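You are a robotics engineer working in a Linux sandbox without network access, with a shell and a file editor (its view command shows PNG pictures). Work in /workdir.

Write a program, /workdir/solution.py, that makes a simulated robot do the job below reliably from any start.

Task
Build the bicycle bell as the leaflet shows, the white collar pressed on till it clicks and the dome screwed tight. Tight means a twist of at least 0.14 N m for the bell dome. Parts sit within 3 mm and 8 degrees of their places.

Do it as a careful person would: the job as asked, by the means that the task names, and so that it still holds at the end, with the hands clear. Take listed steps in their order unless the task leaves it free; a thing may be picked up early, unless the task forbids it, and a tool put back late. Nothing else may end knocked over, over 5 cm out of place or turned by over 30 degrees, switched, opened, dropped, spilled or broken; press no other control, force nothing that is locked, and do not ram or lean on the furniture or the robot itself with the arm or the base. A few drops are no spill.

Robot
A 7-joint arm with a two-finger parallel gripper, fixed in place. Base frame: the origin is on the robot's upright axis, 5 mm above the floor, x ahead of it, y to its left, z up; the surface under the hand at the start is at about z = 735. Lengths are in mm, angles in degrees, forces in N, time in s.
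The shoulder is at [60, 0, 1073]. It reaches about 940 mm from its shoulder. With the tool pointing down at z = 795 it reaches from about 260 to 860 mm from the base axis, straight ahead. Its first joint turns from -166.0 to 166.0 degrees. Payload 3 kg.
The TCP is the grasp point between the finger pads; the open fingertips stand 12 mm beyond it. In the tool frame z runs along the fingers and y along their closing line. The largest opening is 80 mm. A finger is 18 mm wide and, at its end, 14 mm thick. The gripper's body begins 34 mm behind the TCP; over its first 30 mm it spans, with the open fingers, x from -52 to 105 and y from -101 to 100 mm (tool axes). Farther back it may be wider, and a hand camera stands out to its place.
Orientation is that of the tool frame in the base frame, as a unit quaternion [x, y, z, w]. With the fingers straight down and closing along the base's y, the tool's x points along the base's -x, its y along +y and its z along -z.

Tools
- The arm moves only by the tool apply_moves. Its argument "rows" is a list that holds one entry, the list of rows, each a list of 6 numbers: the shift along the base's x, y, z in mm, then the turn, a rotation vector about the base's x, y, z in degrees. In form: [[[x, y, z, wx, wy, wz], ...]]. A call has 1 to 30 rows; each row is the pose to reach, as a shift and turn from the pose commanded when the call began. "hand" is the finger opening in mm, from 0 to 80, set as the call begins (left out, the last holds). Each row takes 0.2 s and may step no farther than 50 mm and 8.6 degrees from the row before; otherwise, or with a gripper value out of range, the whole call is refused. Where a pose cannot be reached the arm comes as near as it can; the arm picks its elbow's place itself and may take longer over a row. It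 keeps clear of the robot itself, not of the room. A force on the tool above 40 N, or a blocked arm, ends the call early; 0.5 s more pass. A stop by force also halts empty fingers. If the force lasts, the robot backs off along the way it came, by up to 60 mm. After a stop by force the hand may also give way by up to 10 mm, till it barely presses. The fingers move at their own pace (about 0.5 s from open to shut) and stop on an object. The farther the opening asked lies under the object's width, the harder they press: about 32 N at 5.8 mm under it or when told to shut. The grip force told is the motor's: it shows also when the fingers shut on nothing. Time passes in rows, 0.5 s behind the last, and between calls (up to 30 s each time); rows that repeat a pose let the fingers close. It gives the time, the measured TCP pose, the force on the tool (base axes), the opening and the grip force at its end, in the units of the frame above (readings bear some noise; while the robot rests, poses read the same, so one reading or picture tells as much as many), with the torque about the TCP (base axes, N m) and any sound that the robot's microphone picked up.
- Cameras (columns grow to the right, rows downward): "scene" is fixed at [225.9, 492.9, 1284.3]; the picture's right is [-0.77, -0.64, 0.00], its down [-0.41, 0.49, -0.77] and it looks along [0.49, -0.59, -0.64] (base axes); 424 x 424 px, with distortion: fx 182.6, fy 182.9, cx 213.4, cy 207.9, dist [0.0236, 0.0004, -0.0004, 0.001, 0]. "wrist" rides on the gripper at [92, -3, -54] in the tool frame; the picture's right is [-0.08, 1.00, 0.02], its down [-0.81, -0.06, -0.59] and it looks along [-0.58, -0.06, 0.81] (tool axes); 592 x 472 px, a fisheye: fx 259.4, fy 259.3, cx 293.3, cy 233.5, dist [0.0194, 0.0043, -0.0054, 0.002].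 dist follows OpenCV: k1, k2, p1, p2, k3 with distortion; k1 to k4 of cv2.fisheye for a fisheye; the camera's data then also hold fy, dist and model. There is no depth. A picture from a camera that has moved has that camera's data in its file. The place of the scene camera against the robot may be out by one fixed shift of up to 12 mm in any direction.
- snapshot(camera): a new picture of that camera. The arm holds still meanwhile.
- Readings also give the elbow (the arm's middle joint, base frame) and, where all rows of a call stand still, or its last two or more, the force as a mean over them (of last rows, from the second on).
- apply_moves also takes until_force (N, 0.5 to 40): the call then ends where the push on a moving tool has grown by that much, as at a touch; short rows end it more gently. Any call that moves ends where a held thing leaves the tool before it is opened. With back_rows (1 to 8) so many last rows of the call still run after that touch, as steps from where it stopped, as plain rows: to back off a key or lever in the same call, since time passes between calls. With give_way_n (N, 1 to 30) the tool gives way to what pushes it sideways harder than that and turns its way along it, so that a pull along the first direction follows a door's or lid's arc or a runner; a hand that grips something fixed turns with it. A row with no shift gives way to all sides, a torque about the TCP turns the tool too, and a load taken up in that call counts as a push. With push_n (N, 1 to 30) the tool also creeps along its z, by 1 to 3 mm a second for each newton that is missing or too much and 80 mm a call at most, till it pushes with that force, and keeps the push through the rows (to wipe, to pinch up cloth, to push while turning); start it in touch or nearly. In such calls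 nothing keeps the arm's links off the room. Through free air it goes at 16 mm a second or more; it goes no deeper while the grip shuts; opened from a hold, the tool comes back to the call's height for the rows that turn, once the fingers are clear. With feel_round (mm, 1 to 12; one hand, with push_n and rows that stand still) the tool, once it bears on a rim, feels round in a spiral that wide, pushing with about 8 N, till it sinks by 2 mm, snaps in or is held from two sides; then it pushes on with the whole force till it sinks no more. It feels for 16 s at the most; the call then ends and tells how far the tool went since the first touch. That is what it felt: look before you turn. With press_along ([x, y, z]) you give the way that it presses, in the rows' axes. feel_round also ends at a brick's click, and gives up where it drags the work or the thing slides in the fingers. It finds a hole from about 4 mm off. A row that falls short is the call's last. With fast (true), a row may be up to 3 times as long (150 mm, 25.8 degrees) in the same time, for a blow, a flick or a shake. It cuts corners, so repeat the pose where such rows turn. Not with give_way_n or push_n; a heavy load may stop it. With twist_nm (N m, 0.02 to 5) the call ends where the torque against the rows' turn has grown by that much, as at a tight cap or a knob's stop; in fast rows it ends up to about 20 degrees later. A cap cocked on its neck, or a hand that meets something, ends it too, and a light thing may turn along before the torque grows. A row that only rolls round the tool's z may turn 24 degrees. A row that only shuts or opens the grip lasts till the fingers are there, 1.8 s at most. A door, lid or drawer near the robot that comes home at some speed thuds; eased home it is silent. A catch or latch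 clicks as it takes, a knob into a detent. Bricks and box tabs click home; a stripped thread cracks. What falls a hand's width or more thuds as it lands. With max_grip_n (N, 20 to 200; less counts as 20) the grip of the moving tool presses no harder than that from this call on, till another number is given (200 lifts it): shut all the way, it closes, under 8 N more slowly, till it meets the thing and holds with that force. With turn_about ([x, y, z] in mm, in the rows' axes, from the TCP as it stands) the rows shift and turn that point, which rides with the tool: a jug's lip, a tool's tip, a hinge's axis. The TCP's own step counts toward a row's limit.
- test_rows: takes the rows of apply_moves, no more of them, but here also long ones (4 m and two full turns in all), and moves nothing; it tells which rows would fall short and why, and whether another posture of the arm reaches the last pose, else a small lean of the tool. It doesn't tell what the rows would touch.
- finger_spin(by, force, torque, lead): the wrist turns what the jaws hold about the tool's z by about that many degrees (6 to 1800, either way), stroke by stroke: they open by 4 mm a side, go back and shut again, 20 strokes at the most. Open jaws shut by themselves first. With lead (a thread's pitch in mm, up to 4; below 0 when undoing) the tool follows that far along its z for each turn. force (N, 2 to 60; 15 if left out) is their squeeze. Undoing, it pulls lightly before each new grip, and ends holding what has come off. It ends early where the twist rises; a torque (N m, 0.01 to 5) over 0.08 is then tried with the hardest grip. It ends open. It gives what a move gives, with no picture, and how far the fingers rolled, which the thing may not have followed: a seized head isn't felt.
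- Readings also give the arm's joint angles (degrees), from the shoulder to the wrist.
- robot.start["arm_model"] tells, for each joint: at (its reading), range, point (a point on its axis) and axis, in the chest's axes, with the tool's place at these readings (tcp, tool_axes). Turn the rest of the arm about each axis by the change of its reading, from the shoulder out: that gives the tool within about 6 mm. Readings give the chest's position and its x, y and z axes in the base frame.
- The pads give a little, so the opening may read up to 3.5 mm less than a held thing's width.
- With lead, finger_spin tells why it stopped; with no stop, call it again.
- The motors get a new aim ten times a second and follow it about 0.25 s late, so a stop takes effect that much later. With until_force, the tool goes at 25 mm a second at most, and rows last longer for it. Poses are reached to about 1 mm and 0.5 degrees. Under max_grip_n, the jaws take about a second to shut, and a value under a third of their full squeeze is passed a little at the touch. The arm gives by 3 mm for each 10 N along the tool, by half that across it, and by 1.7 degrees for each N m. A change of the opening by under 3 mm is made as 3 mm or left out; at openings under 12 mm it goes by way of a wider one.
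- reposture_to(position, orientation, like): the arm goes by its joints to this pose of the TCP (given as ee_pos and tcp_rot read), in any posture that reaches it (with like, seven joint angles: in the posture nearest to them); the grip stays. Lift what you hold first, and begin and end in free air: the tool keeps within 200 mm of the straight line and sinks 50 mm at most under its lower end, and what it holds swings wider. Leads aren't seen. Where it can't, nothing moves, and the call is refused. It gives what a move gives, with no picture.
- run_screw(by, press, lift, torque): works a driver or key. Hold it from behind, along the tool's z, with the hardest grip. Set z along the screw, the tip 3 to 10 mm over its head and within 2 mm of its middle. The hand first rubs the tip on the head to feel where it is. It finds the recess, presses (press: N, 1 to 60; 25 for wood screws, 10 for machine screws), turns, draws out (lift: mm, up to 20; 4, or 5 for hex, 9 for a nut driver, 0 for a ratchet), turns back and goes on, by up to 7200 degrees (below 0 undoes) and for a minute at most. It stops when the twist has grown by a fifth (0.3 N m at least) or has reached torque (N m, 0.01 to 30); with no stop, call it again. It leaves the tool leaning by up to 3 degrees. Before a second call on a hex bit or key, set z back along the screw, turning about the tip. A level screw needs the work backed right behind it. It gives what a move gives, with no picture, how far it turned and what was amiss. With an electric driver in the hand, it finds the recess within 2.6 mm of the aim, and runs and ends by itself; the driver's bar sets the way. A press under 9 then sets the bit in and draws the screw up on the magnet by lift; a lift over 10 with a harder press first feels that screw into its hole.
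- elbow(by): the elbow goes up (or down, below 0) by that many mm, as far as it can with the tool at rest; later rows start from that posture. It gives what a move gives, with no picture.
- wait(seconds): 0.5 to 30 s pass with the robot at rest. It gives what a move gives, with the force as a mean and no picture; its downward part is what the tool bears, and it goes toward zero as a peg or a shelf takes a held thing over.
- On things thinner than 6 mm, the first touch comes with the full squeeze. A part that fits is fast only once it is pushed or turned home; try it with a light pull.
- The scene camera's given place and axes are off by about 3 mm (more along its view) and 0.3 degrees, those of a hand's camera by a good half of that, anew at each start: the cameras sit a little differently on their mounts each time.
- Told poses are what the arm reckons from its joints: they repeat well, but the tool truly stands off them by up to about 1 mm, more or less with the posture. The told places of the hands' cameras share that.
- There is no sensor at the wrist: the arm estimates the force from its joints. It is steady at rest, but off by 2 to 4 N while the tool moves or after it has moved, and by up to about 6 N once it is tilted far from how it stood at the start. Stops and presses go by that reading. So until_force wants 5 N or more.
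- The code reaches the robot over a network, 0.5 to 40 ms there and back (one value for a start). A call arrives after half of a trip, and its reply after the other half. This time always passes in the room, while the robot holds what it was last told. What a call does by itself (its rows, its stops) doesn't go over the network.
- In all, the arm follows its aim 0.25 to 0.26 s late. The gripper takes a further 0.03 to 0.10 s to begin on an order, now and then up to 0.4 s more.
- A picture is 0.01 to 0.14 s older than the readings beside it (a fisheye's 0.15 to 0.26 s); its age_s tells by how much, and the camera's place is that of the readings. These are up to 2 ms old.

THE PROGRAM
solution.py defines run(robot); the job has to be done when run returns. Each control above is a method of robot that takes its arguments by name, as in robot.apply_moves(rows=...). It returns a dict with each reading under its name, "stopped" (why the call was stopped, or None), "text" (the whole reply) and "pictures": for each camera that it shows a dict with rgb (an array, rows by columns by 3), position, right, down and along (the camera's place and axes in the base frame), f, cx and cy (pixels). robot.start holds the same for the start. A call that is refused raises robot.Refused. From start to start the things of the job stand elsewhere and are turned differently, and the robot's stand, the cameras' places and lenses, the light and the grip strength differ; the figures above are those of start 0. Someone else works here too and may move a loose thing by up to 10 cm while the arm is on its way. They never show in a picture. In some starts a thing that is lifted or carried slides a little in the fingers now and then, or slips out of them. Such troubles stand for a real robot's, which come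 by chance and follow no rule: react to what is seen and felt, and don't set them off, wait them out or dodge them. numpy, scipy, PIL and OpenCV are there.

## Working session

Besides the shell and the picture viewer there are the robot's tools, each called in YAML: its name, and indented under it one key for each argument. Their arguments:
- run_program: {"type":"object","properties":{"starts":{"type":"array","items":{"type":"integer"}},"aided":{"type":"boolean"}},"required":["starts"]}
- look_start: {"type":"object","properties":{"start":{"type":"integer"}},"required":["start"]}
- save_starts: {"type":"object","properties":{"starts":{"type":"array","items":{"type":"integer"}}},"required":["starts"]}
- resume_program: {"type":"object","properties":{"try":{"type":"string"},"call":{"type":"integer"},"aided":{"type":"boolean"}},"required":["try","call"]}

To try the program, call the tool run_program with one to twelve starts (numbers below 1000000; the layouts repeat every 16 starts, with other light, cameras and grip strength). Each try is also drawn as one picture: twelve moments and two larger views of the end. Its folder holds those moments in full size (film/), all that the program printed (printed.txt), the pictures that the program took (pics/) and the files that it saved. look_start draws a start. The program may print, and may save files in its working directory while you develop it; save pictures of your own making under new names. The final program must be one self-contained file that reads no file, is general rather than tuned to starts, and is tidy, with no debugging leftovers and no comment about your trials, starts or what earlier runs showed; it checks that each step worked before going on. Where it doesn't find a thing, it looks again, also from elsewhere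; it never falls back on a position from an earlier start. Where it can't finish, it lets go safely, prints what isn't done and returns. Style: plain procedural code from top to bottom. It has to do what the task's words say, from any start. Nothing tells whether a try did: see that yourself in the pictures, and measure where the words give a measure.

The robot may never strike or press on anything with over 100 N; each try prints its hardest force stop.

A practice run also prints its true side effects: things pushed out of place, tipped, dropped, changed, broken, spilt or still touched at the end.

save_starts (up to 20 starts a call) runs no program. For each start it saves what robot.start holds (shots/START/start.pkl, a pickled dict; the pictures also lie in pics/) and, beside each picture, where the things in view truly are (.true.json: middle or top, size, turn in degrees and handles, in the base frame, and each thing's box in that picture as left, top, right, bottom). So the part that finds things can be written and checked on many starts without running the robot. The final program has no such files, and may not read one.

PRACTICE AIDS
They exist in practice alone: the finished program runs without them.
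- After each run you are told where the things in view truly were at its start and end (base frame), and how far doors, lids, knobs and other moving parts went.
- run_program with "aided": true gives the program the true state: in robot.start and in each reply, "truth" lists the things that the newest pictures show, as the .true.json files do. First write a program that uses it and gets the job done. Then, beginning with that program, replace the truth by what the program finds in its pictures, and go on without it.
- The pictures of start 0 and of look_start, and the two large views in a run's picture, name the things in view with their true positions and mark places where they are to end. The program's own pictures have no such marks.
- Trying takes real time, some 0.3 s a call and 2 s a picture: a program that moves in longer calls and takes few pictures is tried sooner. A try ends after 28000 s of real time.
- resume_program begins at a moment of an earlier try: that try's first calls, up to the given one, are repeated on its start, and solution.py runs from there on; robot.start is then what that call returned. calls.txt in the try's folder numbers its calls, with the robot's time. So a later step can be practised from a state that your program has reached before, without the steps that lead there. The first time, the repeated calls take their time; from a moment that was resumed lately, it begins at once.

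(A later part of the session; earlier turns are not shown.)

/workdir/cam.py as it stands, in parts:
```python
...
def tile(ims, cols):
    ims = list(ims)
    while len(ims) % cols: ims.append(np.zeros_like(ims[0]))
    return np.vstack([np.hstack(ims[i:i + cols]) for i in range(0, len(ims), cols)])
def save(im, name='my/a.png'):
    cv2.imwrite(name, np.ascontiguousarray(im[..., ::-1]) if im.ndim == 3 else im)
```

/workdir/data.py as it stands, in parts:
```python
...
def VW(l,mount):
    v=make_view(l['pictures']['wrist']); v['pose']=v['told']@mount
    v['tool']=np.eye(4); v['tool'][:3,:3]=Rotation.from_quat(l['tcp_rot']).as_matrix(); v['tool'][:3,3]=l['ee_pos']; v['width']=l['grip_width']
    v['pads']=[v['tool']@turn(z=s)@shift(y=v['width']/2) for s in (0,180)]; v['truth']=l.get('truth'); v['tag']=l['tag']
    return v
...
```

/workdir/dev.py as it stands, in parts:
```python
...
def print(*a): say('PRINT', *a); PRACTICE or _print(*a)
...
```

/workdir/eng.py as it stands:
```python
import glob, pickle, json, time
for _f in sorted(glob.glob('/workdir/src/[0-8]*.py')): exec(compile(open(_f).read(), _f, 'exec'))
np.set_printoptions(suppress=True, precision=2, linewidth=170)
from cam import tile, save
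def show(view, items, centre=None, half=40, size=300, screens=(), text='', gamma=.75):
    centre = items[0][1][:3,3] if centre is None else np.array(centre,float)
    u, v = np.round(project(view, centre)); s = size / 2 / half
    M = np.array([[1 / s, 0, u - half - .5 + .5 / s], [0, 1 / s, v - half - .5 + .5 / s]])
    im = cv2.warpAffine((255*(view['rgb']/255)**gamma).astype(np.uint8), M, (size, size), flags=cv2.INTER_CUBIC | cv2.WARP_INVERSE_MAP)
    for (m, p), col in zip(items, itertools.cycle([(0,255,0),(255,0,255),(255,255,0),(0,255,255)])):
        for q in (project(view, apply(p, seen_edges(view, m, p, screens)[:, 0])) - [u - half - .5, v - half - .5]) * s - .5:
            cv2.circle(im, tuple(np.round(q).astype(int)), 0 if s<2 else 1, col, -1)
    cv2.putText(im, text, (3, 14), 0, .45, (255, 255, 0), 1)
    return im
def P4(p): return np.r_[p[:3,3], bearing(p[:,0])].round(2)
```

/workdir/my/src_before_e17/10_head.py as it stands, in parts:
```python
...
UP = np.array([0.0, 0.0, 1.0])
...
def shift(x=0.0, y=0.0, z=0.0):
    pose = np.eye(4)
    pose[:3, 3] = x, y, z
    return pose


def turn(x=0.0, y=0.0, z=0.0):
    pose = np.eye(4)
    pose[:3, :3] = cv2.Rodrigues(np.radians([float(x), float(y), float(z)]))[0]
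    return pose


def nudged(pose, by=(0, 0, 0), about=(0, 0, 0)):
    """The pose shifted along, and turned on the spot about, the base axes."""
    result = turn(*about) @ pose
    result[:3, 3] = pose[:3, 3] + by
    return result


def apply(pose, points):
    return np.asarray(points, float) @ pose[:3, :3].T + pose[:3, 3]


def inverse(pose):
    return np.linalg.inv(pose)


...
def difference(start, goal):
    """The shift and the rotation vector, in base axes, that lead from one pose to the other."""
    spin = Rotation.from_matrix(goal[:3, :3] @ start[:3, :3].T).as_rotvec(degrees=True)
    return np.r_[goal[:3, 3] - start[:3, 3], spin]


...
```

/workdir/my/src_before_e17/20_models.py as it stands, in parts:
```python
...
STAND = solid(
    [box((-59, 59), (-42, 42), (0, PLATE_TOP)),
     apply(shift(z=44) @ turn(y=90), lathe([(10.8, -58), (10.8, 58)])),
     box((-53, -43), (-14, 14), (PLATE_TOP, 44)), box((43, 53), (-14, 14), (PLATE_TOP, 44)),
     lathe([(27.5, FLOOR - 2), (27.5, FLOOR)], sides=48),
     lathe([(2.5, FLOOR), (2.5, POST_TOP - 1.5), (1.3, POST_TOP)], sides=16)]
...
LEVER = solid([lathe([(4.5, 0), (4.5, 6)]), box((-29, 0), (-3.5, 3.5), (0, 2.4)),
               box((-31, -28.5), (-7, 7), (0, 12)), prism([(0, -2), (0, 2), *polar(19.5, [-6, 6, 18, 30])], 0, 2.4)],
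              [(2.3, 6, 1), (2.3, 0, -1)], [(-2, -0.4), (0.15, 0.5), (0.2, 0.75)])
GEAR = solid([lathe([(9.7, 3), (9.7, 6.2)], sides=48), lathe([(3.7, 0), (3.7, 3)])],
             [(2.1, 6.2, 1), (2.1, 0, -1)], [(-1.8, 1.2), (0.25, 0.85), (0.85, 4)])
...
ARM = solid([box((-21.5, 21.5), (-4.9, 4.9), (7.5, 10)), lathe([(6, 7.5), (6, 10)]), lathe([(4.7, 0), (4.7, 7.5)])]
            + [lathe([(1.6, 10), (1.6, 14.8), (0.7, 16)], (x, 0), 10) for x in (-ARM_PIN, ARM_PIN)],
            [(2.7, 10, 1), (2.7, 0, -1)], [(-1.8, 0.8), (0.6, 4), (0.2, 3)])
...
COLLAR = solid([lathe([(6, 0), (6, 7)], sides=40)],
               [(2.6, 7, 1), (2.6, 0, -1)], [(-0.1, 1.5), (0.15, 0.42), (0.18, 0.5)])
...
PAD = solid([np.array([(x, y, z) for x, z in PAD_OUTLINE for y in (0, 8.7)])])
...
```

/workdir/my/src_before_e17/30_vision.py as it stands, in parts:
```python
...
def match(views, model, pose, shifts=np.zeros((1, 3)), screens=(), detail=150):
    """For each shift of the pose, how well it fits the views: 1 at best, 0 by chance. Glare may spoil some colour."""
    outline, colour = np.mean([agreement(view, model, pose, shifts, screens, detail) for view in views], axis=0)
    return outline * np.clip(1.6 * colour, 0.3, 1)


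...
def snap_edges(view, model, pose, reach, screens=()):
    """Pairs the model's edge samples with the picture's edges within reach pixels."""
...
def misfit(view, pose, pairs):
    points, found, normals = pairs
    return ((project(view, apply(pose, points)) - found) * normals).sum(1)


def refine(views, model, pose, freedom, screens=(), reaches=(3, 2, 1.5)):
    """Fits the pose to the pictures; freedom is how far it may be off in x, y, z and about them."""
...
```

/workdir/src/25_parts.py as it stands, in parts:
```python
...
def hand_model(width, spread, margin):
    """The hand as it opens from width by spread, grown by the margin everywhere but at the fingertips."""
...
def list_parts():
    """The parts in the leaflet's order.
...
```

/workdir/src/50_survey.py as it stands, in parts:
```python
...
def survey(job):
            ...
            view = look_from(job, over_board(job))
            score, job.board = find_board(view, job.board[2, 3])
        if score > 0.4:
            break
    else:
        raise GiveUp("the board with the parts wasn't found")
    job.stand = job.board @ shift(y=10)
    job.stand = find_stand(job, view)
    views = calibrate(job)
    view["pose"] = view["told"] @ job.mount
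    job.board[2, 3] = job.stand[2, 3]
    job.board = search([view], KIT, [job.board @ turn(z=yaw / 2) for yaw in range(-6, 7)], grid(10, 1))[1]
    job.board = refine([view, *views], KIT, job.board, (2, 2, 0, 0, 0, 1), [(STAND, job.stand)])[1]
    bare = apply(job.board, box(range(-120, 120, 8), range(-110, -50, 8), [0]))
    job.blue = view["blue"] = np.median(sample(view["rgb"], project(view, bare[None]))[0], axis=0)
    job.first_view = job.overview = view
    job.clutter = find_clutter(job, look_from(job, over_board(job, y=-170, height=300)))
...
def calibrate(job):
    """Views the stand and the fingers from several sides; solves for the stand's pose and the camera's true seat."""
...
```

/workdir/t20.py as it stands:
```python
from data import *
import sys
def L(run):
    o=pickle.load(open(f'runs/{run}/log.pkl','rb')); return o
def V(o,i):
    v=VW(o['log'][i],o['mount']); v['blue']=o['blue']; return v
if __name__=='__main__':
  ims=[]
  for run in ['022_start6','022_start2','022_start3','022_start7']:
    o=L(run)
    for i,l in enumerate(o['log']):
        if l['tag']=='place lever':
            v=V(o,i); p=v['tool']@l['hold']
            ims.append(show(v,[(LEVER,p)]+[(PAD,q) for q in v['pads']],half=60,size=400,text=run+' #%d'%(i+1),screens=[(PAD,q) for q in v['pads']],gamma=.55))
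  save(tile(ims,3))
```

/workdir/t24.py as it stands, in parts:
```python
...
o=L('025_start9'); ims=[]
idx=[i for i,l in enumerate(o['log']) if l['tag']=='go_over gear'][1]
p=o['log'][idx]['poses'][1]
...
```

```bash
cd /workdir && head -60 runs/034_start48/log.txt | cut -c1-200; echo; tail -8 runs/034_start37/log.txt | cut -c1-200
```

```text
  39.5  sightings lever [[-154, -52, 8], [-154, -52, 8], [393, -10, -12]]
  39.5  sightings dome [[208, 84, 0]]
  58.0 inspect lever 0.58 [-154.5, -51.4, 8.3, 15.5, 0.0] #9 [([-161.8, -52.3, 15.6], -45, 0)]
  58.0  plan_pick [-158.3, -52.4, 22.3] head 16 lean 0 ((-4, 4.2, 1, 9, 2.2), 18) 
  71.9  pregrasp 0.62 [-0.5 -1.5  0. ]
  79.2  grip 8.4 [-4.0, -0.0, 14.3, -179.8, 179.9]
  85.9  stand 0.59 [0.4, 10.7, 0.0, -0.8, 0.0]
  85.9  hold 0.28 0.55 [-3.6, -0.0, 13.0, -177.8, 175.9] ('[-14.3, 0.5, 76.7] head 61 lean 0', 2.8000000000000003)
  85.9 PRINT lever: it has to be put down and taken another way
  85.9  plan_set_down [90.0, -97.0, 14.1] head 90 lean 4 [90.0, -92.4, 1.4, 87.8, 0.1]
 107.2  stand 0.59 [0.7, 9.9, 0.0, 0.5, 0.0]
 113.7  stand 0.57 [0.4, 10.2, 0.0, 0.0, 0.0]
 113.7 seat lever 0.00 [inf inf] #13 [([88.1, -98.8, 7.6], 26, 0)]
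 137.7 inspect lever 0.51 [90.2, -91.3, 0.0, 86.6, 0.0] #16 [([88.1, -98.8, 7.6], 26, 0)]
 137.7  plan_pick [89.9, -95.3, 14.0] head 87 lean 0 ((-4, 4.2, 1, 9, 2.2), 18) 
 160.0  pregrasp 0.57 [ 0.5 -0.5  0. ]
 167.0  grip 8.4 [-3.7, 0.0, 13.8, 179.9, 179.8]
 173.2  stand 0.58 [0.3, 10.5, 0.0, -0.8, 0.0]
 173.2  hold 0.17 0.57 [-3.5, 0.0, 12.1, -176.1, 178.2] ('[-14.3, 1.0, 76.2] head 61 lean -0', 3.2)
 173.2 PRINT lever: it has to be put down and taken another way
 173.2  plan_set_down [90.0, -97.0, 13.5] head 90 lean 2 [90.0, -93.1, 1.6, 86.1, 0.0]
 195.3  stand 0.55 [0.5, 10.3, 0.0, -0.1, 0.0]
 201.8  stand 0.57 [0.1, 10.0, 0.0, -0.3, 0.0]
 201.8 seat lever 0.01 [inf inf] #20 [([88.3, -99.8, 7.6], 25, 0)]
 225.7 inspect lever 0.49 [90.0, -91.4, 0.0, 86.3, 0.0] #23 [([88.3, -99.8, 7.6], 25, 0)]
 225.7  plan_pick [89.7, -95.4, 14.0] head 86 lean 0 ((-4, 4.2, 1, 9, 2.2), 18) 
 247.7  pregrasp 0.59 [ 0.5 -0.5  0. ]
 258.4  grip 8.4 [-3.4, 0.0, 14.1, 179.7, 180.0]
 264.7  stand 0.60 [0.3, 10.6, 0.0, -0.4, 0.0]
 264.7  hold 0.10 0.53 [-3.1, 0.0, 12.9, -176.2, 176.0] ('[-14.5, 1.2, 76.5] head 60 lean -0', 3.0)
 264.7 PRINT lever: it has to be put down and taken another way
 264.7  plan_set_down [90.0, -97.0, 14.1] head 90 lean 4 [90.0, -93.0, 1.4, 86.3, 0.0]
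 287.1  stand 0.56 [0.5, 10.0, 0.0, 0.1, 0.0]
 293.6  stand 0.58 [0.4, 10.0, 0.0, -0.2, 0.0]
 293.6 seat lever 0.01 [inf inf] #27 [([87.2, -99.0, 7.6], 25, 0)]
 317.6 inspect lever 0.51 [89.1, -91.2, 0.0, 86.5, 0.0] #30 [([87.2, -99.0, 7.6], 25, 0)]
 317.6  plan_pick [88.8, -95.2, 14.0] head 86 lean 0 ((-4, 4.2, 1, 9, 2.2), 18) 
 339.6  pregrasp 0.60 [0.5 0.  0. ]
 353.0  grip 8.4 [-3.6, 0.0, 14.0, 179.7, 179.8]
 359.3  stand 0.53 [0.3, 10.5, 0.0, -1.0, 0.0]
 359.3  hold 0.15 0.55 [-3.6, 0.0, 12.8, -174.3, 179.8] ('[-14.4, 0.9, 76.4] head 60 lean 0', 3.0)
 374.1  stand 0.56 [-0.8, 10.3, 0.0, -0.1, 0.0]
 380.7  stand 0.58 [0.4, 10.1, 0.0, -0.8, 0.0]
 380.7 seat lever 0.54 [0.91 0.6 ] #34 [([-18.2, -1.6, 69.6], 0, 0)]
 397.3 inspect gear 0.86 [-105.3, 50.6, 9.1, 101.9, 0.0] #36 [([-105.8, 50.4, 13.6], 169, 0)]
 397.3  plan_pick [-105.3, 50.6, 22.9] head 102 lean 0 ((0, 4.6, 1, 19.5, 2.8), 28.5) 
 403.7  pregrasp 0.86 [1. 0. 0.]
 411.8  grip 17.1 [-0.1, 0.0, 13.4, -179.9, 179.5]
 418.1  stand 0.56 [-0.1, 10.7, 0.0, 0.1, 0.0]
 418.1  hold 0.71 0.71 [-0.1, 0.0, 13.4, -179.9, 179.5] ('[0.5, 23.9, 75.8] head 89 lean 0', 3.8000000000000003)
 433.2  stand 0.60 [0.7, 9.7, 0.0, 1.1, 0.0]
 439.8  stand 0.58 [0.6, 10.1, 0.0, -0.1, 0.0]
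 439.8 seat gear 0.77 [1.3 0. ] #40 [([-0.2, 24.6, 66.6], 157, 0)]
 463.8 inspect striker arm 0.52 [-167.8, 50.2, 9.1, -104.8, 0.0] #42 [([-168.2, 50.6, 18.6], 78, 0)]
 463.8  plan_pick [-167.8, 50.2, 25.6] head 165 lean 0 ((0, 9, 0, 43, 4.5), 52) 
 476.5  pregrasp 0.61 [0.5 1.5 0. ]
 484.2  grip 42.2 [-0.1, -0.0, 15.8, 90.0, 179.9]
 492.2  stand 0.54 [-0.2, 10.8, 0.0, -0.1, 0.0]
 492.2  hold 0.41 0.55 [-0.1, -0.0, 14.2, 90.0, 179.9] ('[0.7, 10.0, 78.2] head 90 lean -0', 1.2000000000000002)
 511.6  lower left 5.2 [0.2, 0.6, 1.8] place striker arm

 551.2 HEARD snap press collar [-1.3, -4.9, 12.5]
 557.7  stand 0.58 [0.6, 9.4, 0.0, -0.1, 0.0]
 564.4  stand 0.56 [0.4, 9.7, 0.0, -0.2, 0.0]
 564.4 seat right ring 0.69 [-0.87  1.34] #48 [([18.4, 10.6, 73.3], -173, 0), ([-14.8, 9.8, 73.3], 10, 0)]
 571.9  stand 0.56 [0.7, 9.2, 0.0, 0.2, 0.0]
 578.6  stand 0.57 [0.3, 9.7, 0.0, -0.2, 0.0]
 578.6 seat lever 0.37 [-0.76 -0.46] #50 [([-16.2, -1.5, 67.3], 0, 0)]
 601.9 inspect dome 0.08 [165.8, 28.1, 22.2, 45.1, 180.0] #53 [([187.4, 49.7, 11.3], -113, 0)]
```

```bash
cd /workdir && sed -n '60,200p' runs/034_start48/log.txt | grep -v "stand 0" | cut -c1-170; cat > t45.py <<'EOF'
from t20 import *
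for d in sorted(glob.glob('runs/03[34]_*')):
    o=L(d[5:]); tags=[l['tag'] for l in o['log']]
    vs=[V(o,i) for i,t in enumerate(tags) if t=='calibrate']
    st=o['log'][tags.index('calibrate')+4]['stand']
    print(d[5:],difference(np.eye(4),o['mount']),np.array([match([v],STAND,st)[0] for v in vs]),np.array([match([v],PAD,p)[0] for v in vs for p in v['pads']]))
EOF
OMP_NUM_THREADS=1 python3 t45.py
```

```text
 511.6  lower left 5.2 [0.2, 0.6, 1.8] place striker arm
 526.0  lower left 5.0 [0.3, 0.6, 1.8] place striker arm
 562.1 seat striker arm 0.58 [0.73 2.24] #46 [([-0.3, 10.3, 71.6], 2, 0)]
 579.0 inspect left ring 0.66 [162.8, -54.6, 10.1, 101.9, 0.0] #48 [([106.5, -55.1, 13.6], -173, 0), ([162.8, -55.5, 13.6], -163, 0)]
 579.0  plan_pick [162.8, -54.6, 20.1] head 172 lean 0 ((0, 2, 1, 13, 4), 22) 
 588.9  pregrasp 0.64 [-0.5  1.5  0. ]
 599.6  grip 11.8 [-1.1, 0.0, 9.6, -110.4, 179.7]
 606.1  hold 0.40 0.44 [-1.1, 0.0, 9.6, -110.4, 179.7] ('[-14.4, 10.2, 82.0] head 180 lean -0', 0.8)
 627.1 seat left ring 0.52 [ 0.94 -0.08] #52 [([106.5, -55.1, 13.6], -173, 0), ([-17.7, 10.7, 74.6], -154, 3)]
 641.0 seat striker arm 0.50 [1.14 0.06] #54 [([-0.3, 10.3, 71.6], 2, 3)]
 657.6 inspect right ring 0.65 [106.9, -54.3, 10.1, 101.9, 0.0] #56 [([106.5, -55.1, 13.6], -173, 0), ([-17.7, 10.7, 74.6], -154, 3)]
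 657.6  plan_pick [106.9, -54.3, 20.1] head 172 lean 0 ((0, 2, 1, 13, 4), 22) 
 667.4  pregrasp 0.60 [0.  1.5 0. ]
 673.3  grip 12.2 [-0.4, 0.0, 10.5, -110.1, 179.5]
 679.6  hold 0.26 0.39 [-0.4, -0.0, 8.9, -110.1, 179.5] ('[17.1, 10.1, 82.9] head 180 lean -0', 0.0)
 704.5 seat right ring 0.62 [ 1.19 -0.59] #60 [([14.1, 10.3, 75.6], -165, 0), ([-16.7, 10.9, 75.6], -154, 0)]
 720.1 inspect collar 0.86 [99.8, 50.6, 10.1, 101.9, 0.0] #62 [([99.8, 49.8, 14.6], 90, 0)]
 720.1  plan_pick [99.8, 50.6, 22.7] head 172 lean 0 ((0, 3.5, 1, 12, 2.9), 21) 
 730.1  pregrasp 0.84 [-0.5  1.   0. ]
 742.5  grip 11.0 [-0.2, -0.0, 13.2, -109.8, 179.6]
 748.6  hold 0.40 0.40 [-0.2, -0.0, 13.2, -109.8, 179.6] ('[0.5, 10.4, 85.6] head -180 lean -0', 1.0)
 782.1 seat collar 0.69 [3.25 0.  ] #66 [([-0.0, 9.3, 78.6], 99, 0)]
 810.3 HEARD snap press collar [-7.2, -0.9, 21.9]
 823.2 seat right ring 0.65 [1.11 0.28] #69 [([14.1, 10.3, 75.6], -165, 0), ([-16.7, 10.9, 75.6], -154, 0)]
 837.1 seat lever 0.48 [1.21 0.28] #71 [([-18.2, -1.6, 69.6], 0, 0)]
 865.6 inspect dome 0.61 [205.8, 83.1, 0.0, 101.9, 0.0] #74 [([207.3, 82.6, 12.6], 30, 0)]
 865.6  plan_pick [205.8, 83.1, 13.2] head 92 lean 0 ((0, 5, 1, 58, 3.8), 67) 
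 880.5  pregrasp 0.75 [ 1. -1.  0.]
 891.1  grip 57.0 [-0.4, 0.0, 13.4, 170.2, 179.7]
 897.7  hold 0.72 0.72 [-0.4, 0.0, 13.4, 170.2, 179.7] ('[0.4, 10.1, 83.8] head 105 lean -0', 0.0)
 924.8 seat dome 0.75 [0.52 0.  ] #78 [([-0.3, 10.3, 82.6], 43, 0)]
 937.9 seat dome 0.76 [0.78 0.  ] #80 [([-0.3, 10.3, 82.6], 43, 0)]
1035.1 seat dome 0.76 [-0.47  0.  ] #82 [([-0.3, 10.3, 81.6], -97, 0)]
1140.3 seat dome 0.75 [-1.59  0.  ] #84 [([-0.3, 10.3, 80.6], 122, 0)]
1250.2 resisted 1446.8000000000006 [0.3, 0.27, 0.31, 0.35, 0.41] 0.06
1265.5 seat dome 0.74 [-2.22  0.  ] #86 [([-0.3, 10.3, 79.6], 43, 0)]
1279.5 resisted 1448.0000000000007 [0.27, 0.31, 0.35, 0.41, 0.47] 0.06
1281.5 PRINT dome: tight at 0.38 N m
1281.5 PRINT The bell is built.
033_start32 [ 1.86 -0.52 -0.48  0.32  0.22  0.14] [0.58 0.58 0.59 0.43] [0.73 0.55 0.47 0.53 0.5  0.61 0.7  0.52]
033_start33 [ 0.57  1.28 -4.04  0.33  0.21  0.06] [0.59 0.58 0.56 0.41] [0.7  0.52 0.56 0.57 0.48 0.67 0.72 0.51]
033_start34 [ 2.15  0.74  0.24  0.03  0.18 -0.02] [0.44 0.58 0.48 0.45] [0.65 0.54 0.71 0.6  0.49 0.62 0.68 0.56]
033_start35 [-1.13  0.69 -0.67 -0.02  0.19 -0.11] [0.59 0.59 0.58 0.43] [0.64 0.56 0.7  0.55 0.56 0.71 0.73 0.53]
033_start36 [-0.95 -0.37 -1.86 -0.34  0.15 -0.09] [0.47 0.54 0.49 0.39] [0.74 0.55 0.65 0.63 0.56 0.66 0.67 0.49]
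033_start37 [-1.03 -1.65 -1.72 -0.32  0.11  0.08] [0.4  0.49 0.53 0.43] [0.66 0.55 0.55 0.46 0.5  0.63 0.67 0.53]
033_start38 [-0.07  0.62 -2.05 -0.25  0.11  0.1 ] [0.48 0.56 0.57 0.52] [0.67 0.53 0.71 0.59 0.52 0.6  0.7  0.51]
033_start39 [ 2.26 -0.66 -2.25 -0.15  0.21  0.27] [0.48 0.52 0.48 0.43] [0.73 0.55 0.66 0.58 0.48 0.65 0.72 0.54]
033_start40 [ 0.73  1.9  -0.5   0.22  0.13 -0.03] [0.52 0.56 0.57 0.46] [0.7  0.59 0.63 0.59 0.46 0.7  0.76 0.58]
033_start41 [-0.19  2.06 -3.04  0.39  0.02  0.24] [0.47 0.56 0.53 0.46] [0.68 0.56 0.7  0.48 0.54 0.7  0.7  0.61]
033_start42 [ 0.7   0.68 -1.8   0.09 -0.03  0.02] [0.51 0.49 0.56 0.39] [0.55 0.49 0.69 0.59 0.55 0.61 0.55 0.51]
033_start44 [-0.1  -1.63 -1.61  0.25  0.01  0.14] [0.53 0.55 0.52 0.42] [0.63 0.52 0.71 0.58 0.55 0.61 0.69 0.58]
034_start36 [-0.63  0.74 -2.25  0.27  0.03 -0.03] [0.44 0.52 0.48 0.47] [0.7  0.53 0.69 0.61 0.56 0.66 0.68 0.52]
034_start37 [-0.93 -1.61 -2.05 -0.29  0.12  0.05] [0.47 0.53 0.52 0.47] [0.7  0.56 0.55 0.51 0.54 0.66 0.69 0.55]
034_start45 [ 0.57 -0.24 -2.56 -0.3   0.15  0.04] [0.51 0.48 0.52 0.39] [0.65 0.49 0.7  0.62 0.55 0.68 0.74 0.59]
034_start46 [ 0.8  -1.03  1.18  0.03  0.32  0.09] [0.52 0.54 0.54 0.49] [0.64 0.57 0.73 0.59 0.52 0.65 0.75 0.53]
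034_start47 [ 1.31 -0.64 -1.87  0.09  0.15  0.1 ] [0.51 0.56 0.57 0.43] [0.74 0.57 0.58 0.64 0.46 0.7  0.74 0.58]
034_start48 [ 0.9   1.79  0.33  0.25  0.11 -0.21] [0.41 0.52 0.52 0.44] [0.59 0.52 0.71 0.58 0.54 0.7  0.69 0.54]
034_start49 [ 0.77  1.79 -0.66  0.08  0.16  0.  ] [0.51 0.46 0.53 0.46] [0.73 0.48 0.63 0.56 0.58 0.68 0.6  0.57]
034_start50 [ 0.87  0.72  1.14 -0.09  0.14  0.06] [0.51 0.53 0.51 0.44] [0.63 0.52 0.68 0.56 0.52 0.66 0.74 0.58]
034_start51 [ 2.08  0.49 -1.92 -0.11  0.25  0.06] [0.43 0.48 0.47 0.45] [0.67 0.54 0.67 0.58 0.54 0.68 0.65 0.54]
034_start52 [ 2.58  0.72 -0.24 -0.02  0.04  0.04] [0.39 0.51 0.53 0.39] [0.72 0.56 0.69 0.6  0.52 0.67 0.67 0.5 ]
034_start53 [ 1.91 -0.19 -1.07 -0.03 -0.02 -0.09] [0.46 0.57 0.55 0.5 ] [0.62 0.5  0.71 0.6  0.46 0.67 0.69 0.56]
034_start54 [ 1.26  1.04 -0.63  0.15  0.08  0.27] [0.49 0.5  0.5  0.42] [0.68 0.5  0.62 0.5  0.49 0.67 0.67 0.6 ]
```

```bash
cd /workdir && cat > t46.py <<'EOF'
from t20 import *
import re
for d in sorted(glob.glob('runs/029_*')+glob.glob('runs/03[034]_*')):
    o=L(d[5:]); s=open(d+'/log.txt').read(); B=o['board'][2,3]
    first={}
    for l in o['log']:
        for t in l['truth'] or []: first.setdefault(t['name'],t['centre'][2]-B)
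    ref={'thumb lever':14.3,'gear wheel':12.2,'striker arm':17.2,'striker ring':12.1,'retaining collar':13.6,'bell dome':11.4,'bell stand':43.7,'bell kit board':11.8}
    e=np.mean([first[k]-v for k,v in ref.items() if k in first])
    seats=[float(x) for x in re.findall(r'seat (?:lever|gear|striker arm|left ring|right ring) \S+ \[\s*(\S+)',s) if abs(float(x))<3]
    dome=re.findall(r'seat dome \S+ \[\s*(\S+)',s)
    hold=[(float(a),float(b)) for a,b in re.findall(r' hold (\S+) (\S+)',s)]
    pre=np.array([[float(x) for x in m.split()] for m in re.findall(r'pregrasp \S+ \[(.*?)\]',s)])
    P=[m for m in o['moves'] if m[1].startswith('press') and m[2][2]==-1]
    f0=P[0][4][2] if P else 0; c=next((m[3][2]-B for m in P if m[4][2]-f0>6),0)
    print(d[5:].ljust(12),'truth %.1f'%e,'seats %.1f'%np.median(seats),'dome',dome[:1],dome[-1:],'hold',np.mean(hold,0),'pre %.1f'%np.median(np.linalg.norm(pre,axis=1)),'contact %.1f'%c,'retries',s.count('lower left'))
EOF
OMP_NUM_THREADS=1 python3 t46.py
```

```text
029_start18  truth 0.2 seats -0.3 dome ['-0.99'] ['-3.92'] hold [0.54 0.57] pre 0.5 contact 92.9 retries 2
029_start19  truth -0.4 seats -0.3 dome ['-0.61'] ['-3.72'] hold [0.47 0.53] pre 0.0 contact 92.6 retries 1
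029_start23  truth -0.3 seats -0.4 dome ['-0.85'] ['-3.8'] hold [0.49 0.54] pre 0.5 contact 92.4 retries 2
029_start28  truth -0.3 seats -0.5 dome ['-0.3'] ['-3.54'] hold [0.42 0.45] pre 0.5 contact 93.0 retries 1
029_start30  truth 0.1 seats -0.7 dome ['-0.68'] ['-3.54'] hold [0.47 0.5 ] pre 0.0 contact 92.5 retries 1
029_start59  truth 0.1 seats -0.3 dome ['inf'] ['-3.94'] hold [0.42 0.46] pre 0.5 contact 92.6 retries 1
030_start21  truth 0.2 seats -0.5 dome ['-0.33'] ['-3.68'] hold [0.46 0.52] pre 0.5 contact 92.4 retries 1
030_start24  truth 0.4 seats -0.6 dome ['inf'] ['-3.95'] hold [0.42 0.47] pre 0.0 contact 92.6 retries 1
033_start32  truth -0.3 seats -0.3 dome ['-0.55'] ['-3.86'] hold [0.53 0.57] pre 0.0 contact 92.6 retries 1
033_start33  truth -0.3 seats -0.1 dome ['-0.14'] ['-3.38'] hold [0.47 0.49] pre 0.6 contact 92.7 retries 0
033_start34  truth -0.4 seats 0.6 dome ['0.65'] ['-2.51'] hold [0.46 0.5 ] pre 1.1 contact 93.0 retries 1
033_start35  truth -0.6 seats -0.2 dome ['-0.29'] ['-3.59'] hold [0.5  0.55] pre 0.5 contact 92.9 retries 1
033_start36  truth -0.9 seats -0.6 dome [] [] hold [0.44 0.46] pre 0.5 contact 0.0 retries 0
033_start37  truth -0.4 seats -0.4 dome [] [] hold [0.56 0.59] pre 0.7 contact 0.0 retries 0
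033_start38  truth -0.8 seats -0.8 dome ['-1.69'] ['-3.88'] hold [0.6 0.6] pre 0.5 contact 91.9 retries 1
033_start39  truth -0.7 seats -0.7 dome ['-0.88'] ['-4.07'] hold [0.53 0.54] pre 0.5 contact 92.2 retries 1
033_start40  truth 0.3 seats -0.4 dome ['-0.22'] ['-3.69'] hold [0.44 0.48] pre 0.5 contact 92.9 retries 1
033_start41  truth -0.3 seats -0.5 dome ['-0.8'] ['-4.01'] hold [0.41 0.45] pre 0.5 contact 92.7 retries 1
033_start42  truth 0.5 seats -0.1 dome ['-0.3'] ['-3.43'] hold [0.55 0.59] pre 0.5 contact 93.0 retries 0
033_start44  truth 0.6 seats -0.6 dome ['-0.78'] ['-3.88'] hold [0.41 0.45] pre 0.0 contact 93.3 retries 0
034_start36  truth -0.5 seats -0.4 dome ['-0.36'] ['-3.87'] hold [0.44 0.46] pre 0.0 contact 92.5 retries 1
034_start37  truth -0.6 seats -0.8 dome [] [] hold [0.61 0.61] pre 0.2 contact 92.1 retries 1
034_start45  truth -0.6 seats -0.3 dome ['-0.62'] ['-3.28'] hold [0.42 0.47] pre 0.5 contact 92.3 retries 0
034_start46  truth -0.0 seats -0.1 dome ['-0.83'] ['-3.81'] hold [0.48 0.55] pre 0.5 contact 93.0 retries 1
034_start47  truth -0.3 seats -0.7 dome ['-0.37'] ['-4.1'] hold [0.47 0.53] pre 0.0 contact 92.8 retries 1
034_start48  truth 1.2 seats 1.1 dome ['0.52'] ['-2.22'] hold [0.36 0.54] pre 1.3 contact 93.4 retries 2
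034_start49  truth 0.6 seats -0.4 dome ['-0.5'] ['-3.87'] hold [0.46 0.49] pre 0.5 contact 92.8 retries 1
034_start50  truth 0.2 seats -0.5 dome ['-0.35'] ['-3.88'] hold [0.58 0.59] pre 0.0 contact 92.7 retries 1
034_start51  truth 0.1 seats -0.6 dome ['-0.54'] ['-3.8'] hold [0.48 0.52] pre 0.5 contact 92.8 retries 1
034_start52  truth -0.9 seats 0.3 dome ['-1.11'] ['-3.58'] hold [0.4  0.52] pre 0.5 contact 92.9 retries 0
034_start53  truth -0.8 seats -0.8 dome ['-0.96'] ['-3.96'] hold [0.5  0.54] pre 0.5 contact 92.7 retries 1
034_start54  truth 0.4 seats -0.2 dome ['-0.44'] ['-4.03'] hold [0.48 0.54] pre 0.5 contact 92.7 retries 1
```

```bash
cd /workdir && cat > t47.py <<'EOF'
from t20 import *
import eng
def recal(d,verbose=False):
    o=L(d); tags=[l['tag'] for l in o['log']]
    idx=[i for i,t in enumerate(tags) if t=='calibrate']; it=iter(idx)
    job=SimpleNamespace(parts=list_parts(),mount=np.eye(4),board=o['board'],stand=o['log'][idx[0]]['stand'].copy())
    def las(job,h):
        i=next(it); v=VW(o['log'][i],job.mount); job.tool=v['tool']; job.reading=o['log'][i]; return v
    eng.look_at_stand=las
    _r=eng.refine
    def rf(vs,m,p,*a,**k):
        r=_r(vs,m,p,*a,**k)
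        if verbose:
            if m is STAND: print(' stand %.2f'%r[0],difference(o['log'][idx[-1]+1]['stand'],r[1]))
            else: print('   pad %.2f'%r[0],apply(inverse(job.tool),r[1][:3,3]))
        return r
    eng.refine=rf
    try: vs=eng.calibrate(job)
    finally: eng.refine=_r
    return o,job,vs,o['log'][idx[-1]+1]['stand']
if __name__=='__main__':
  ims=[]
  for d in sys.argv[1:]:
    o,job,vs,st=recal(d,True)
    print(d,difference(np.eye(4),job.mount),difference(st,job.stand))
    ims+=[show(v,[(STAND,job.stand)]+[(PAD,p) for p in v['pads']],centre=apply(job.stand,(0,0,62)),half=130,size=400) for v in vs]
  save(tile(ims,4))
EOF
OMP_NUM_THREADS=1 python3 t47.py 034_start48 033_start32 033_start34
```

```text
 stand 0.47 [-0.55 -0.4  -0.27  0.    0.   -0.53]
   pad 0.62 [ 0.7  28.59  0.91]
   pad 0.51 [  1.58 -31.52   0.31]
 stand 0.49 [-1.68  0.96 -2.92  0.    0.   -0.55]
   pad 0.72 [ 0.52 28.93  0.54]
   pad 0.60 [  0.61 -31.47   0.67]
 stand 0.52 [ 0.53 -1.53 -0.78  0.    0.   -0.2 ]
   pad 0.53 [ 1.86 28.47 -0.13]
   pad 0.74 [  0.22 -31.68   0.82]
 stand 0.46 [ 1.22  0.17 -1.02  0.    0.   -0.35]
   pad 0.72 [ 0.94 28.64  0.64]
   pad 0.53 [  1.48 -31.49   0.5 ]
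034_start48 [ 0.77  1.77  0.29  0.25  0.18 -0.2 ] [-0.    0.01  0.04  0.    0.   -0.05]
 stand 0.60 [ 1.14 -2.59 -0.27  0.    0.   -0.06]
   pad 0.71 [-2.56 28.34  0.46]
   pad 0.55 [ -2.72 -32.62   0.29]
 stand 0.56 [-2.39 -1.32  0.71  0.    0.    0.06]
   pad 0.57 [-1.32 28.27 -0.71]
   pad 0.61 [ -1.87 -32.16  -0.82]
 stand 0.56 [ 2.84 -0.14  0.53  0.    0.    0.07]
   pad 0.54 [-0.38 27.7  -0.41]
   pad 0.69 [ -1.5  -32.38  -0.1 ]
 stand 0.43 [0.84 2.79 0.32 0.   0.   0.19]
   pad 0.71 [-1.91 28.06 -0.23]
   pad 0.52 [ -1.08 -31.88  -0.64]
033_start32 [ 1.85 -0.51 -0.47  0.32  0.22  0.13] [-0.   -0.    0.    0.    0.   -0.01]
 stand 0.52 [ 0.23 -1.85 -0.26  0.    0.   -0.32]
   pad 0.64 [ 1.13 27.46  0.03]
   pad 0.55 [  0.83 -32.38  -0.09]
 stand 0.54 [-2.84 -0.26  0.01  0.    0.   -0.21]
   pad 0.71 [-0.57 27.8   0.65]
   pad 0.61 [ -0.5  -32.79   0.65]
 stand 0.51 [ 2.56 -1.36 -0.26  0.    0.    0.15]
   pad 0.51 [ 1.2  27.11 -0.37]
   pad 0.67 [ -1.6  -33.35   0.9 ]
 stand 0.47 [ 1.72  1.7  -0.85  0.    0.   -0.36]
   pad 0.70 [-0.35 27.68  0.68]
   pad 0.58 [ -0.82 -33.     0.82]
033_start34 [ 2.15  0.75  0.24  0.04  0.19 -0.02] [-0.01  0.    0.01  0.    0.   -0.01]
```

View /workdir/my/a.png

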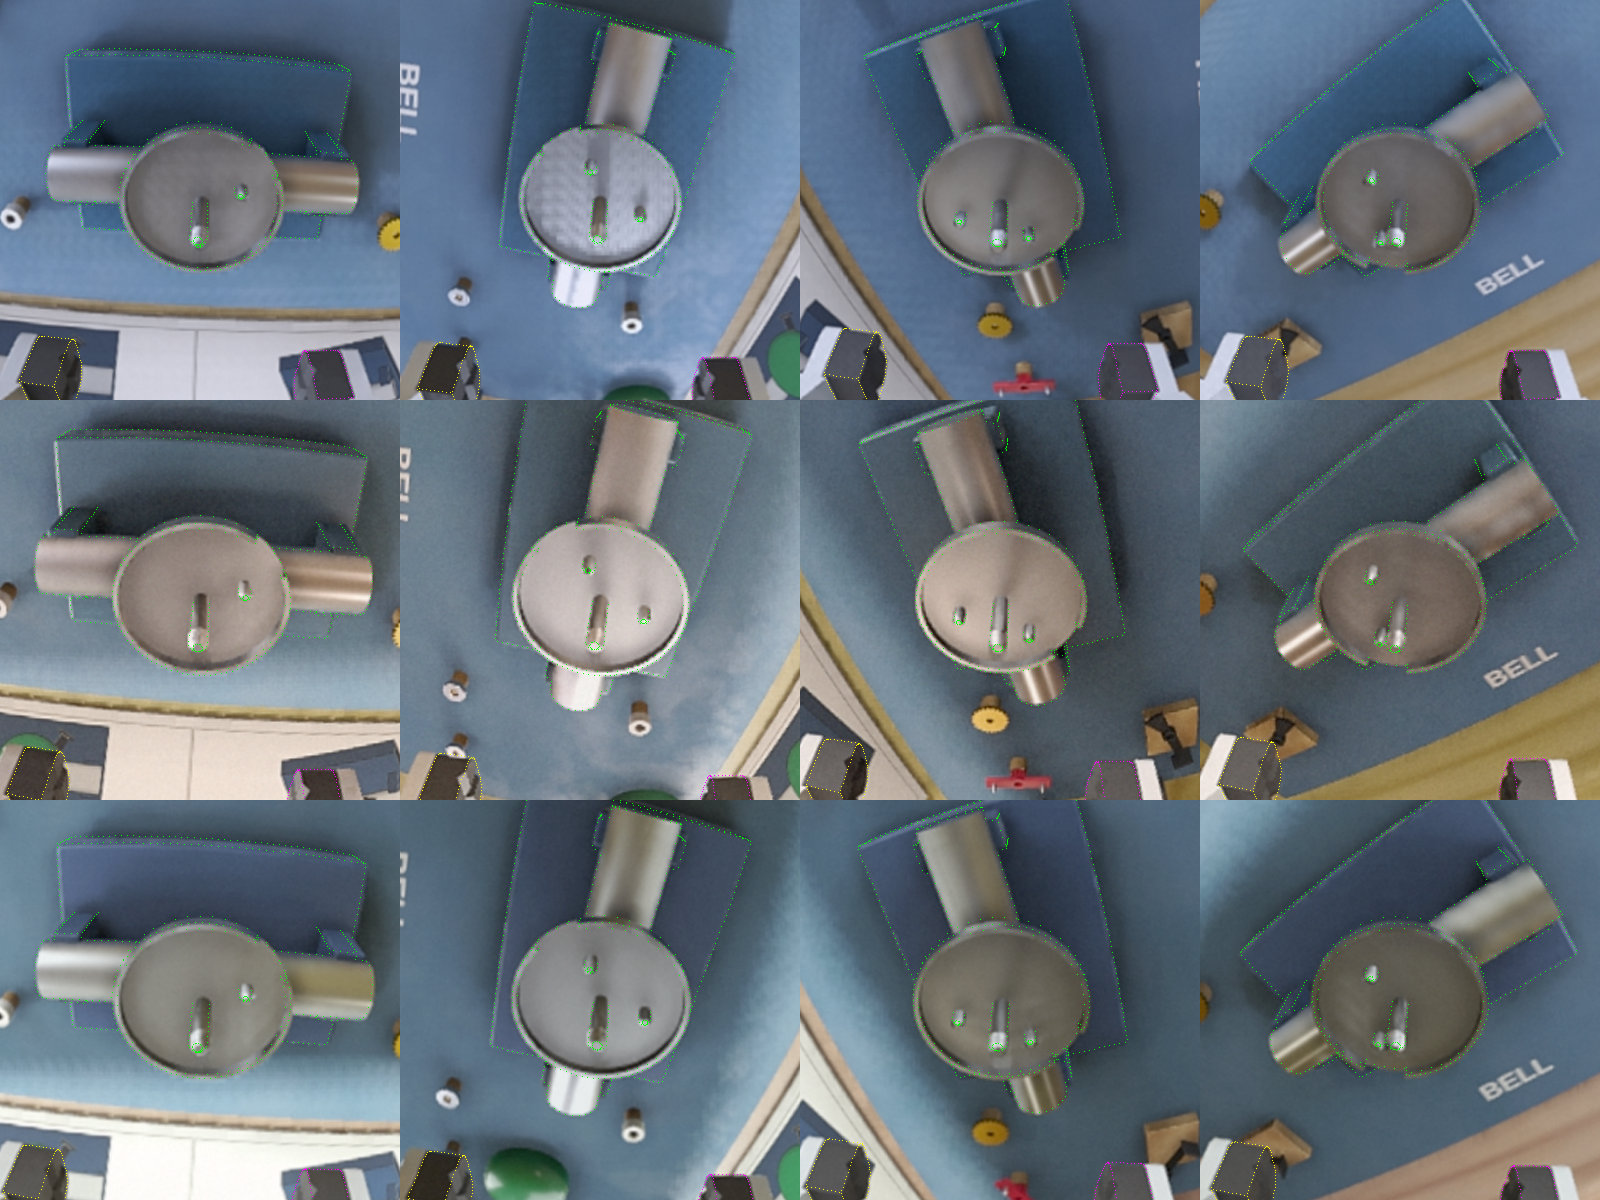

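```bash
cd /workdir && cat > t48.py <<'EOF'
from t20 import *
import re
def solve(o,idx,pads_from,model=STAND):
    tags=[l['tag'] for l in o['log']]; st=o['log'][tags.index('calibrate')+4]['stand']
    views=[V(o,i) for i in idx]; sights=[(v,model,None) for v in views]+[(v,PAD,p) for v in views[:pads_from] for p in v['pads']]
    S=SimpleNamespace()
    def settle(c):
        S.mount=shift(*c[:3])@turn(*c[3:6])
        for v in views: v['pose']=v['told']@S.mount
        S.stand=nudged(st,c[6:9],c[9]*UP)
        return [S.stand if f is None else f for _,_,f in sights]
    c=np.r_[difference(np.eye(4),o['mount']),0,0,0,0]; places=settle(c)
    for reach in (3,2,2,1.5):
        pairs=[snap_edges(v,m,p,reach,[(hand_model(round(v['width']),0,0),v['tool'])] if m is model else []) for (v,m,_),p in zip(sights,places)]
        c=least_squares(lambda c:np.concatenate([.3*c[:3],3*c[3:6]]+[misfit(s[0],p,q) for s,p,q in zip(sights,settle(c),pairs)]),c,loss='soft_l1',f_scale=.3).x
        places=settle(c)
    return c
TOP=dict(STAND,edges=STAND['edges'][STAND['edges'][:,0,2]>25])
DISH=dict(STAND,edges=STAND['edges'][STAND['edges'][:,0,2]>58])
if __name__=='__main__':
  R=[]
  for d in sorted(glob.glob('runs/029_*')+glob.glob('runs/03[034]_*')):
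    o=L(d[5:]); s=open(d+'/log.txt').read(); tags=[l['tag'] for l in o['log']]
    seats=np.median([float(x) for x in re.findall(r'seat (?:lever|gear|striker arm|left ring|right ring) \S+ \[\s*(\S+)',s) if abs(float(x))<3])
    cal=[i for i,t in enumerate(tags) if t=='calibrate']
    more=[i for i,t in enumerate(tags[:tags.index('place lever')]) if t in('inspect lever','go_over lever')][:4]
    more2=[i for i,t in enumerate(tags[:tags.index('place gear')]) if t in('inspect gear','go_over gear')][:3]
    cs=[solve(o,cal,4),solve(o,cal+more+more2,4),solve(o,cal,4,TOP),solve(o,cal,4,DISH),solve(o,cal+more+more2,4,TOP)]
    R.append([seats]+[c[8] for c in cs]); print(d[5:].ljust(12),np.array(R[-1]),np.array([c[2] for c in cs]))
  R=np.array(R); print(R.mean(0),(R[:,:1]-R[:,1:]).std(0))
EOF
OMP_NUM_THREADS=1 python3 t48.py
```

```text
029_start18  [-0.26 -0.   -0.05  0.41  0.5   0.11] [ 0.03 -0.02  0.24  0.29  0.15]
029_start19  [-0.27 -0.12 -0.26  0.    0.06 -0.28] [3.88 3.74 3.91 3.95 3.72]
029_start23  [-0.36 -0.16 -0.26  0.06  0.12 -0.03] [-0.94 -0.92 -0.89 -0.86 -0.8 ]
029_start28  [-0.46 -0.02 -0.03  0.32  0.4  -0.01] [-0.62 -0.75 -0.5  -0.47 -0.67]
029_start30  [-0.67 -0.06 -0.17  0.16  0.21 -0.15] [-2.16 -2.18 -2.06 -2.05 -2.15]
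029_start59  [-0.33  0.39  0.04  0.25  0.25 -0.01] [0.97 0.79 0.87 0.82 0.75]
030_start21  [-0.48 -0.26 -0.17  0.11  0.12 -0.14] [-2.68 -2.54 -2.42 -2.44 -2.48]
030_start24  [-0.63  0.01  0.01  0.41  0.53 -0.04] [-2.81 -2.94 -2.61 -2.58 -2.87]
033_start32  [-0.33  0.01  0.01  0.32  0.37  0.06] [-0.49 -0.51 -0.3  -0.29 -0.43]
033_start33  [-0.15 -0.05 -0.09  0.37  0.34 -0.02] [-4.12 -4.14 -3.8  -3.9  -3.97]
033_start34  [0.55 0.51 0.29 0.84 0.48 0.44] [0.24 0.15 0.14 0.19 0.12]
033_start35  [-0.22  0.04 -0.19  0.24  0.16 -0.12] [-0.69 -0.79 -0.66 -0.75 -0.79]
033_start36  [-0.63  0.16 -0.21 -0.05 -0.04 -0.29] [-1.82 -2.02 -1.98 -2.   -2.1 ]
033_start37  [-0.41  0.22 -0.01  0.01  0.01 -0.15] [-1.76 -1.83 -1.9  -1.92 -1.97]
033_start38  [-0.78 -0.05 -0.26 -0.13 -0.08 -0.14] [-2.16 -2.35 -2.21 -2.18 -2.21]
033_start39  [-0.74 -0.15 -0.36 -0.02  0.06 -0.38] [-2.34 -2.48 -2.31 -2.26 -2.48]
033_start40  [-0.4  -0.01 -0.11  0.45  0.53 -0.01] [-0.49 -0.63 -0.34 -0.32 -0.57]
033_start41  [-0.51 -0.02 -0.12  0.28  0.39 -0.09] [-3.04 -3.15 -2.95 -2.9  -3.12]
033_start42  [-0.1  -0.02 -0.07  0.17  0.17 -0.02] [-1.82 -1.89 -1.72 -1.73 -1.83]
033_start44  [-0.62 -0.02 -0.08  0.39  0.45  0.11] [-1.62 -1.64 -1.44 -1.41 -1.51]
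034_start36  [-0.44 -0.05 -0.12  0.33  0.35 -0.02] [-2.31 -2.37 -2.1  -2.12 -2.24]
034_start37  [-0.77  0.15 -0.23 -0.06 -0.04 -0.39] [-1.98 -2.22 -2.1  -2.08 -2.21]
034_start45  [-0.35  0.   -0.4  -0.14 -0.11 -0.42] [-2.69 -2.86 -2.76 -2.76 -2.89]
034_start46  [-0.05 -0.08 -0.21  0.21  0.28 -0.14] [1.15 1.1  1.25 1.28 1.18]
034_start47  [-0.7  -0.1  -0.28  0.2   0.25 -0.21] [-1.95 -2.   -1.76 -1.76 -1.92]
034_start48  [1.12 0.19 0.1  0.53 0.38 0.19] [0.36 0.32 0.48 0.64 0.4 ]
034_start49  [-0.39  0.04 -0.08  0.26  0.35 -0.05] [-0.65 -0.72 -0.55 -0.52 -0.68]
034_start50  [-0.52 -0.01  0.08  0.26  0.37  0.07] [1.13 1.14 1.26 1.3  1.18]
034_start51  [-0.63  0.09 -0.11  0.27  0.33 -0.07] [-1.92 -1.97 -1.88 -1.85 -2.02]
034_start52  [ 0.26  0.42 -0.17  0.4   0.41 -0.09] [-0.41 -0.56 -0.51 -0.52 -0.63]
034_start53  [-0.85 -0.    0.16  0.39  0.4   0.2 ] [-1.09 -1.09 -0.93 -0.91 -0.99]
034_start54  [-0.22  0.01 -0.31  0.19  0.24 -0.24] [-0.64 -0.87 -0.58 -0.56 -0.81]
[-0.35  0.03 -0.11  0.23  0.26 -0.07] [0.35 0.37 0.33 0.38 0.35]
```

```bash
cd /workdir && cat > t49.py <<'EOF'
from t20 import *
ims=[]
for run in ('034_start48','033_start32'):
    o=L(run); n=0
    for i,l in enumerate(o['log']):
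        v=V(o,i)
        if l['tag'].startswith(('place','calibrate')) or i%12==0:
            r=[refine([v],PAD,p,(2,2,2,0,0,0)) for p in v['pads']]
            print(run,i,l['tag'],v['width'],[('%.2f'%a,str(apply(inverse(v['tool']),b[:3,3])-apply(inverse(v['tool']),p[:3,3]))) for (a,b),p in zip(r,v['pads'])], (inverse(v['tool'])@v['told'])[:3,3])
        if l['tag'] in('place lever','place gear','place striker arm','place collar') and not(l['tag']=='place lever' and n):
            n+=1; p=v['tool']@l['hold']; m={'lever':LEVER,'gear':GEAR,'arm':ARM,'collar':COLLAR}[l['tag'].split()[-1]]
            ims.append(show(v,[(m,p)]+[(PAD,q) for q in v['pads']],half=70,size=400,text=run+' #%d'%(i+1),screens=[(PAD,q) for q in v['pads']],gamma=.55))
save(tile(ims,4))
EOF
OMP_NUM_THREADS=1 python3 t49.py | head -24
```

```text
034_start48 0 survey 80.2 [('0.69', '[-0.99  0.37  0.26]'), ('0.66', '[-1.12 -0.01  0.22]')] [ 86.1   1.  -54.3]
034_start48 2 calibrate 60.0 [('0.62', '[-0.34 -0.12  0.45]'), ('0.53', '[-0.88 -0.42  0.66]')] [ 86.38   0.61 -53.92]
034_start48 3 calibrate 60.0 [('0.72', '[-0.68  0.24  0.19]'), ('0.60', '[-0.24  0.06 -0.15]')] [ 86.42   0.8  -54.14]
034_start48 4 calibrate 60.0 [('0.53', '[ 0.53 -0.16 -0.35]'), ('0.74', '[-1.29 -0.35  0.46]')] [ 86.34   0.74 -54.03]
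034_start48 5 calibrate 60.0 [('0.72', '[-0.27 -0.02  0.32]'), ('0.53', '[ 0.06 -0.12  0.08]')] [ 86.55   0.67 -54.11]
034_start48 10 place lever 8.4 [('0.50', '[ 0.34  0.11 -0.8 ]'), ('0.43', '[ 0.77  0.07 -1.17]')] [ 86.28   0.92 -54.28]
034_start48 12 seat_error lever 60.4 [('0.61', '[-1.06  0.3   0.37]'), ('0.70', '[-1.05 -0.12  0.08]')] [ 86.21   0.96 -54.14]
034_start48 17 place lever 8.4 [('0.57', '[ 0.55  0.16 -0.62]'), ('0.41', '[ 0.39  0.13 -0.68]')] [ 86.47   0.82 -54.12]
034_start48 24 place lever 8.4 [('0.57', '[ 0.54  0.08 -0.65]'), ('0.46', '[-0.02  0.07 -0.45]')] [ 86.4    0.94 -54.1 ]
034_start48 31 place lever 8.4 [('0.57', '[ 0.6  -0.08 -0.7 ]'), ('0.47', '[-1.95 -0.11  0.92]')] [ 86.43   0.72 -53.96]
034_start48 36 go_over gear 28.9 [('0.68', '[-0.25 -0.02 -0.32]'), ('0.58', '[-0.57 -0.04 -0.08]')] [ 86.28   0.88 -54.34]
034_start48 37 place gear 17.1 [('0.65', '[-1.57  0.14  0.83]'), ('0.57', '[-0.62 -0.22  0.13]')] [ 86.29   0.85 -53.94]
034_start48 43 place striker arm 42.2 [('0.56', '[ 0.08  0.   -0.06]'), ('0.44', '[ 0.6   0.08 -0.01]')] [ 86.18   0.9  -54.17]
034_start48 48 go_over left ring 22.0 [('0.55', '[-1.16 -0.07  0.47]'), ('0.57', '[ 0.72  0.09 -0.86]')] [ 86.5    1.   -54.16]
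034_start48 49 place left ring 11.8 [('0.53', '[-1.74  0.11  0.77]'), ('0.54', '[ 0.47  0.13 -0.66]')] [ 86.3    0.99 -54.05]
034_start48 57 place right ring 12.2 [('0.43', '[ 3.4  -0.54 -2.5 ]'), ('0.52', '[-1.78 -0.11  0.76]')] [ 86.37   0.5  -54.17]
034_start48 60 inspect collar 60.4 [('0.55', '[-0.8   0.06  0.36]'), ('0.57', '[-0.21  0.05 -0.31]')] [ 86.42   0.63 -54.42]
034_start48 63 place collar 11.0 [('0.49', '[-2.65  0.11  1.32]'), ('0.57', '[ 0.02  0.05 -0.26]')] [ 86.33   1.04 -54.18]
034_start48 72 inspect dome 59.7 [('0.73', '[-1.17  0.54  0.5 ]'), ('0.63', '[-0.6  -0.02 -0.09]')] [ 86.33   1.16 -54.37]
034_start48 75 place dome 57.0 [('0.56', '[-0.75  0.08  0.06]'), ('0.54', '[ 1.19  0.65 -0.99]')] [ 86.19   0.87 -54.22]
034_start48 84 seat_error dome 59.7 [('0.56', '[-0.5   0.09  0.16]'), ('0.67', '[-1.2  -0.17  0.35]')] [ 86.15   0.83 -54.08]
033_start32 0 survey 79.9 [('0.66', '[-0.81  0.06  0.44]'), ('0.64', '[-0.67 -0.43  0.2 ]')] [ 92.9   1.9 -54.4]
033_start32 2 calibrate 59.8 [('0.70', '[-1.71  0.53  1.  ]'), ('0.55', '[-1.49 -0.63  0.94]')] [ 93.35   2.1  -54.46]
033_start32 3 calibrate 59.8 [('0.57', '[-0.68  0.51 -0.04]'), ('0.61', '[-0.46 -0.04 -0.29]')] [ 93.34   2.18 -54.78]
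```

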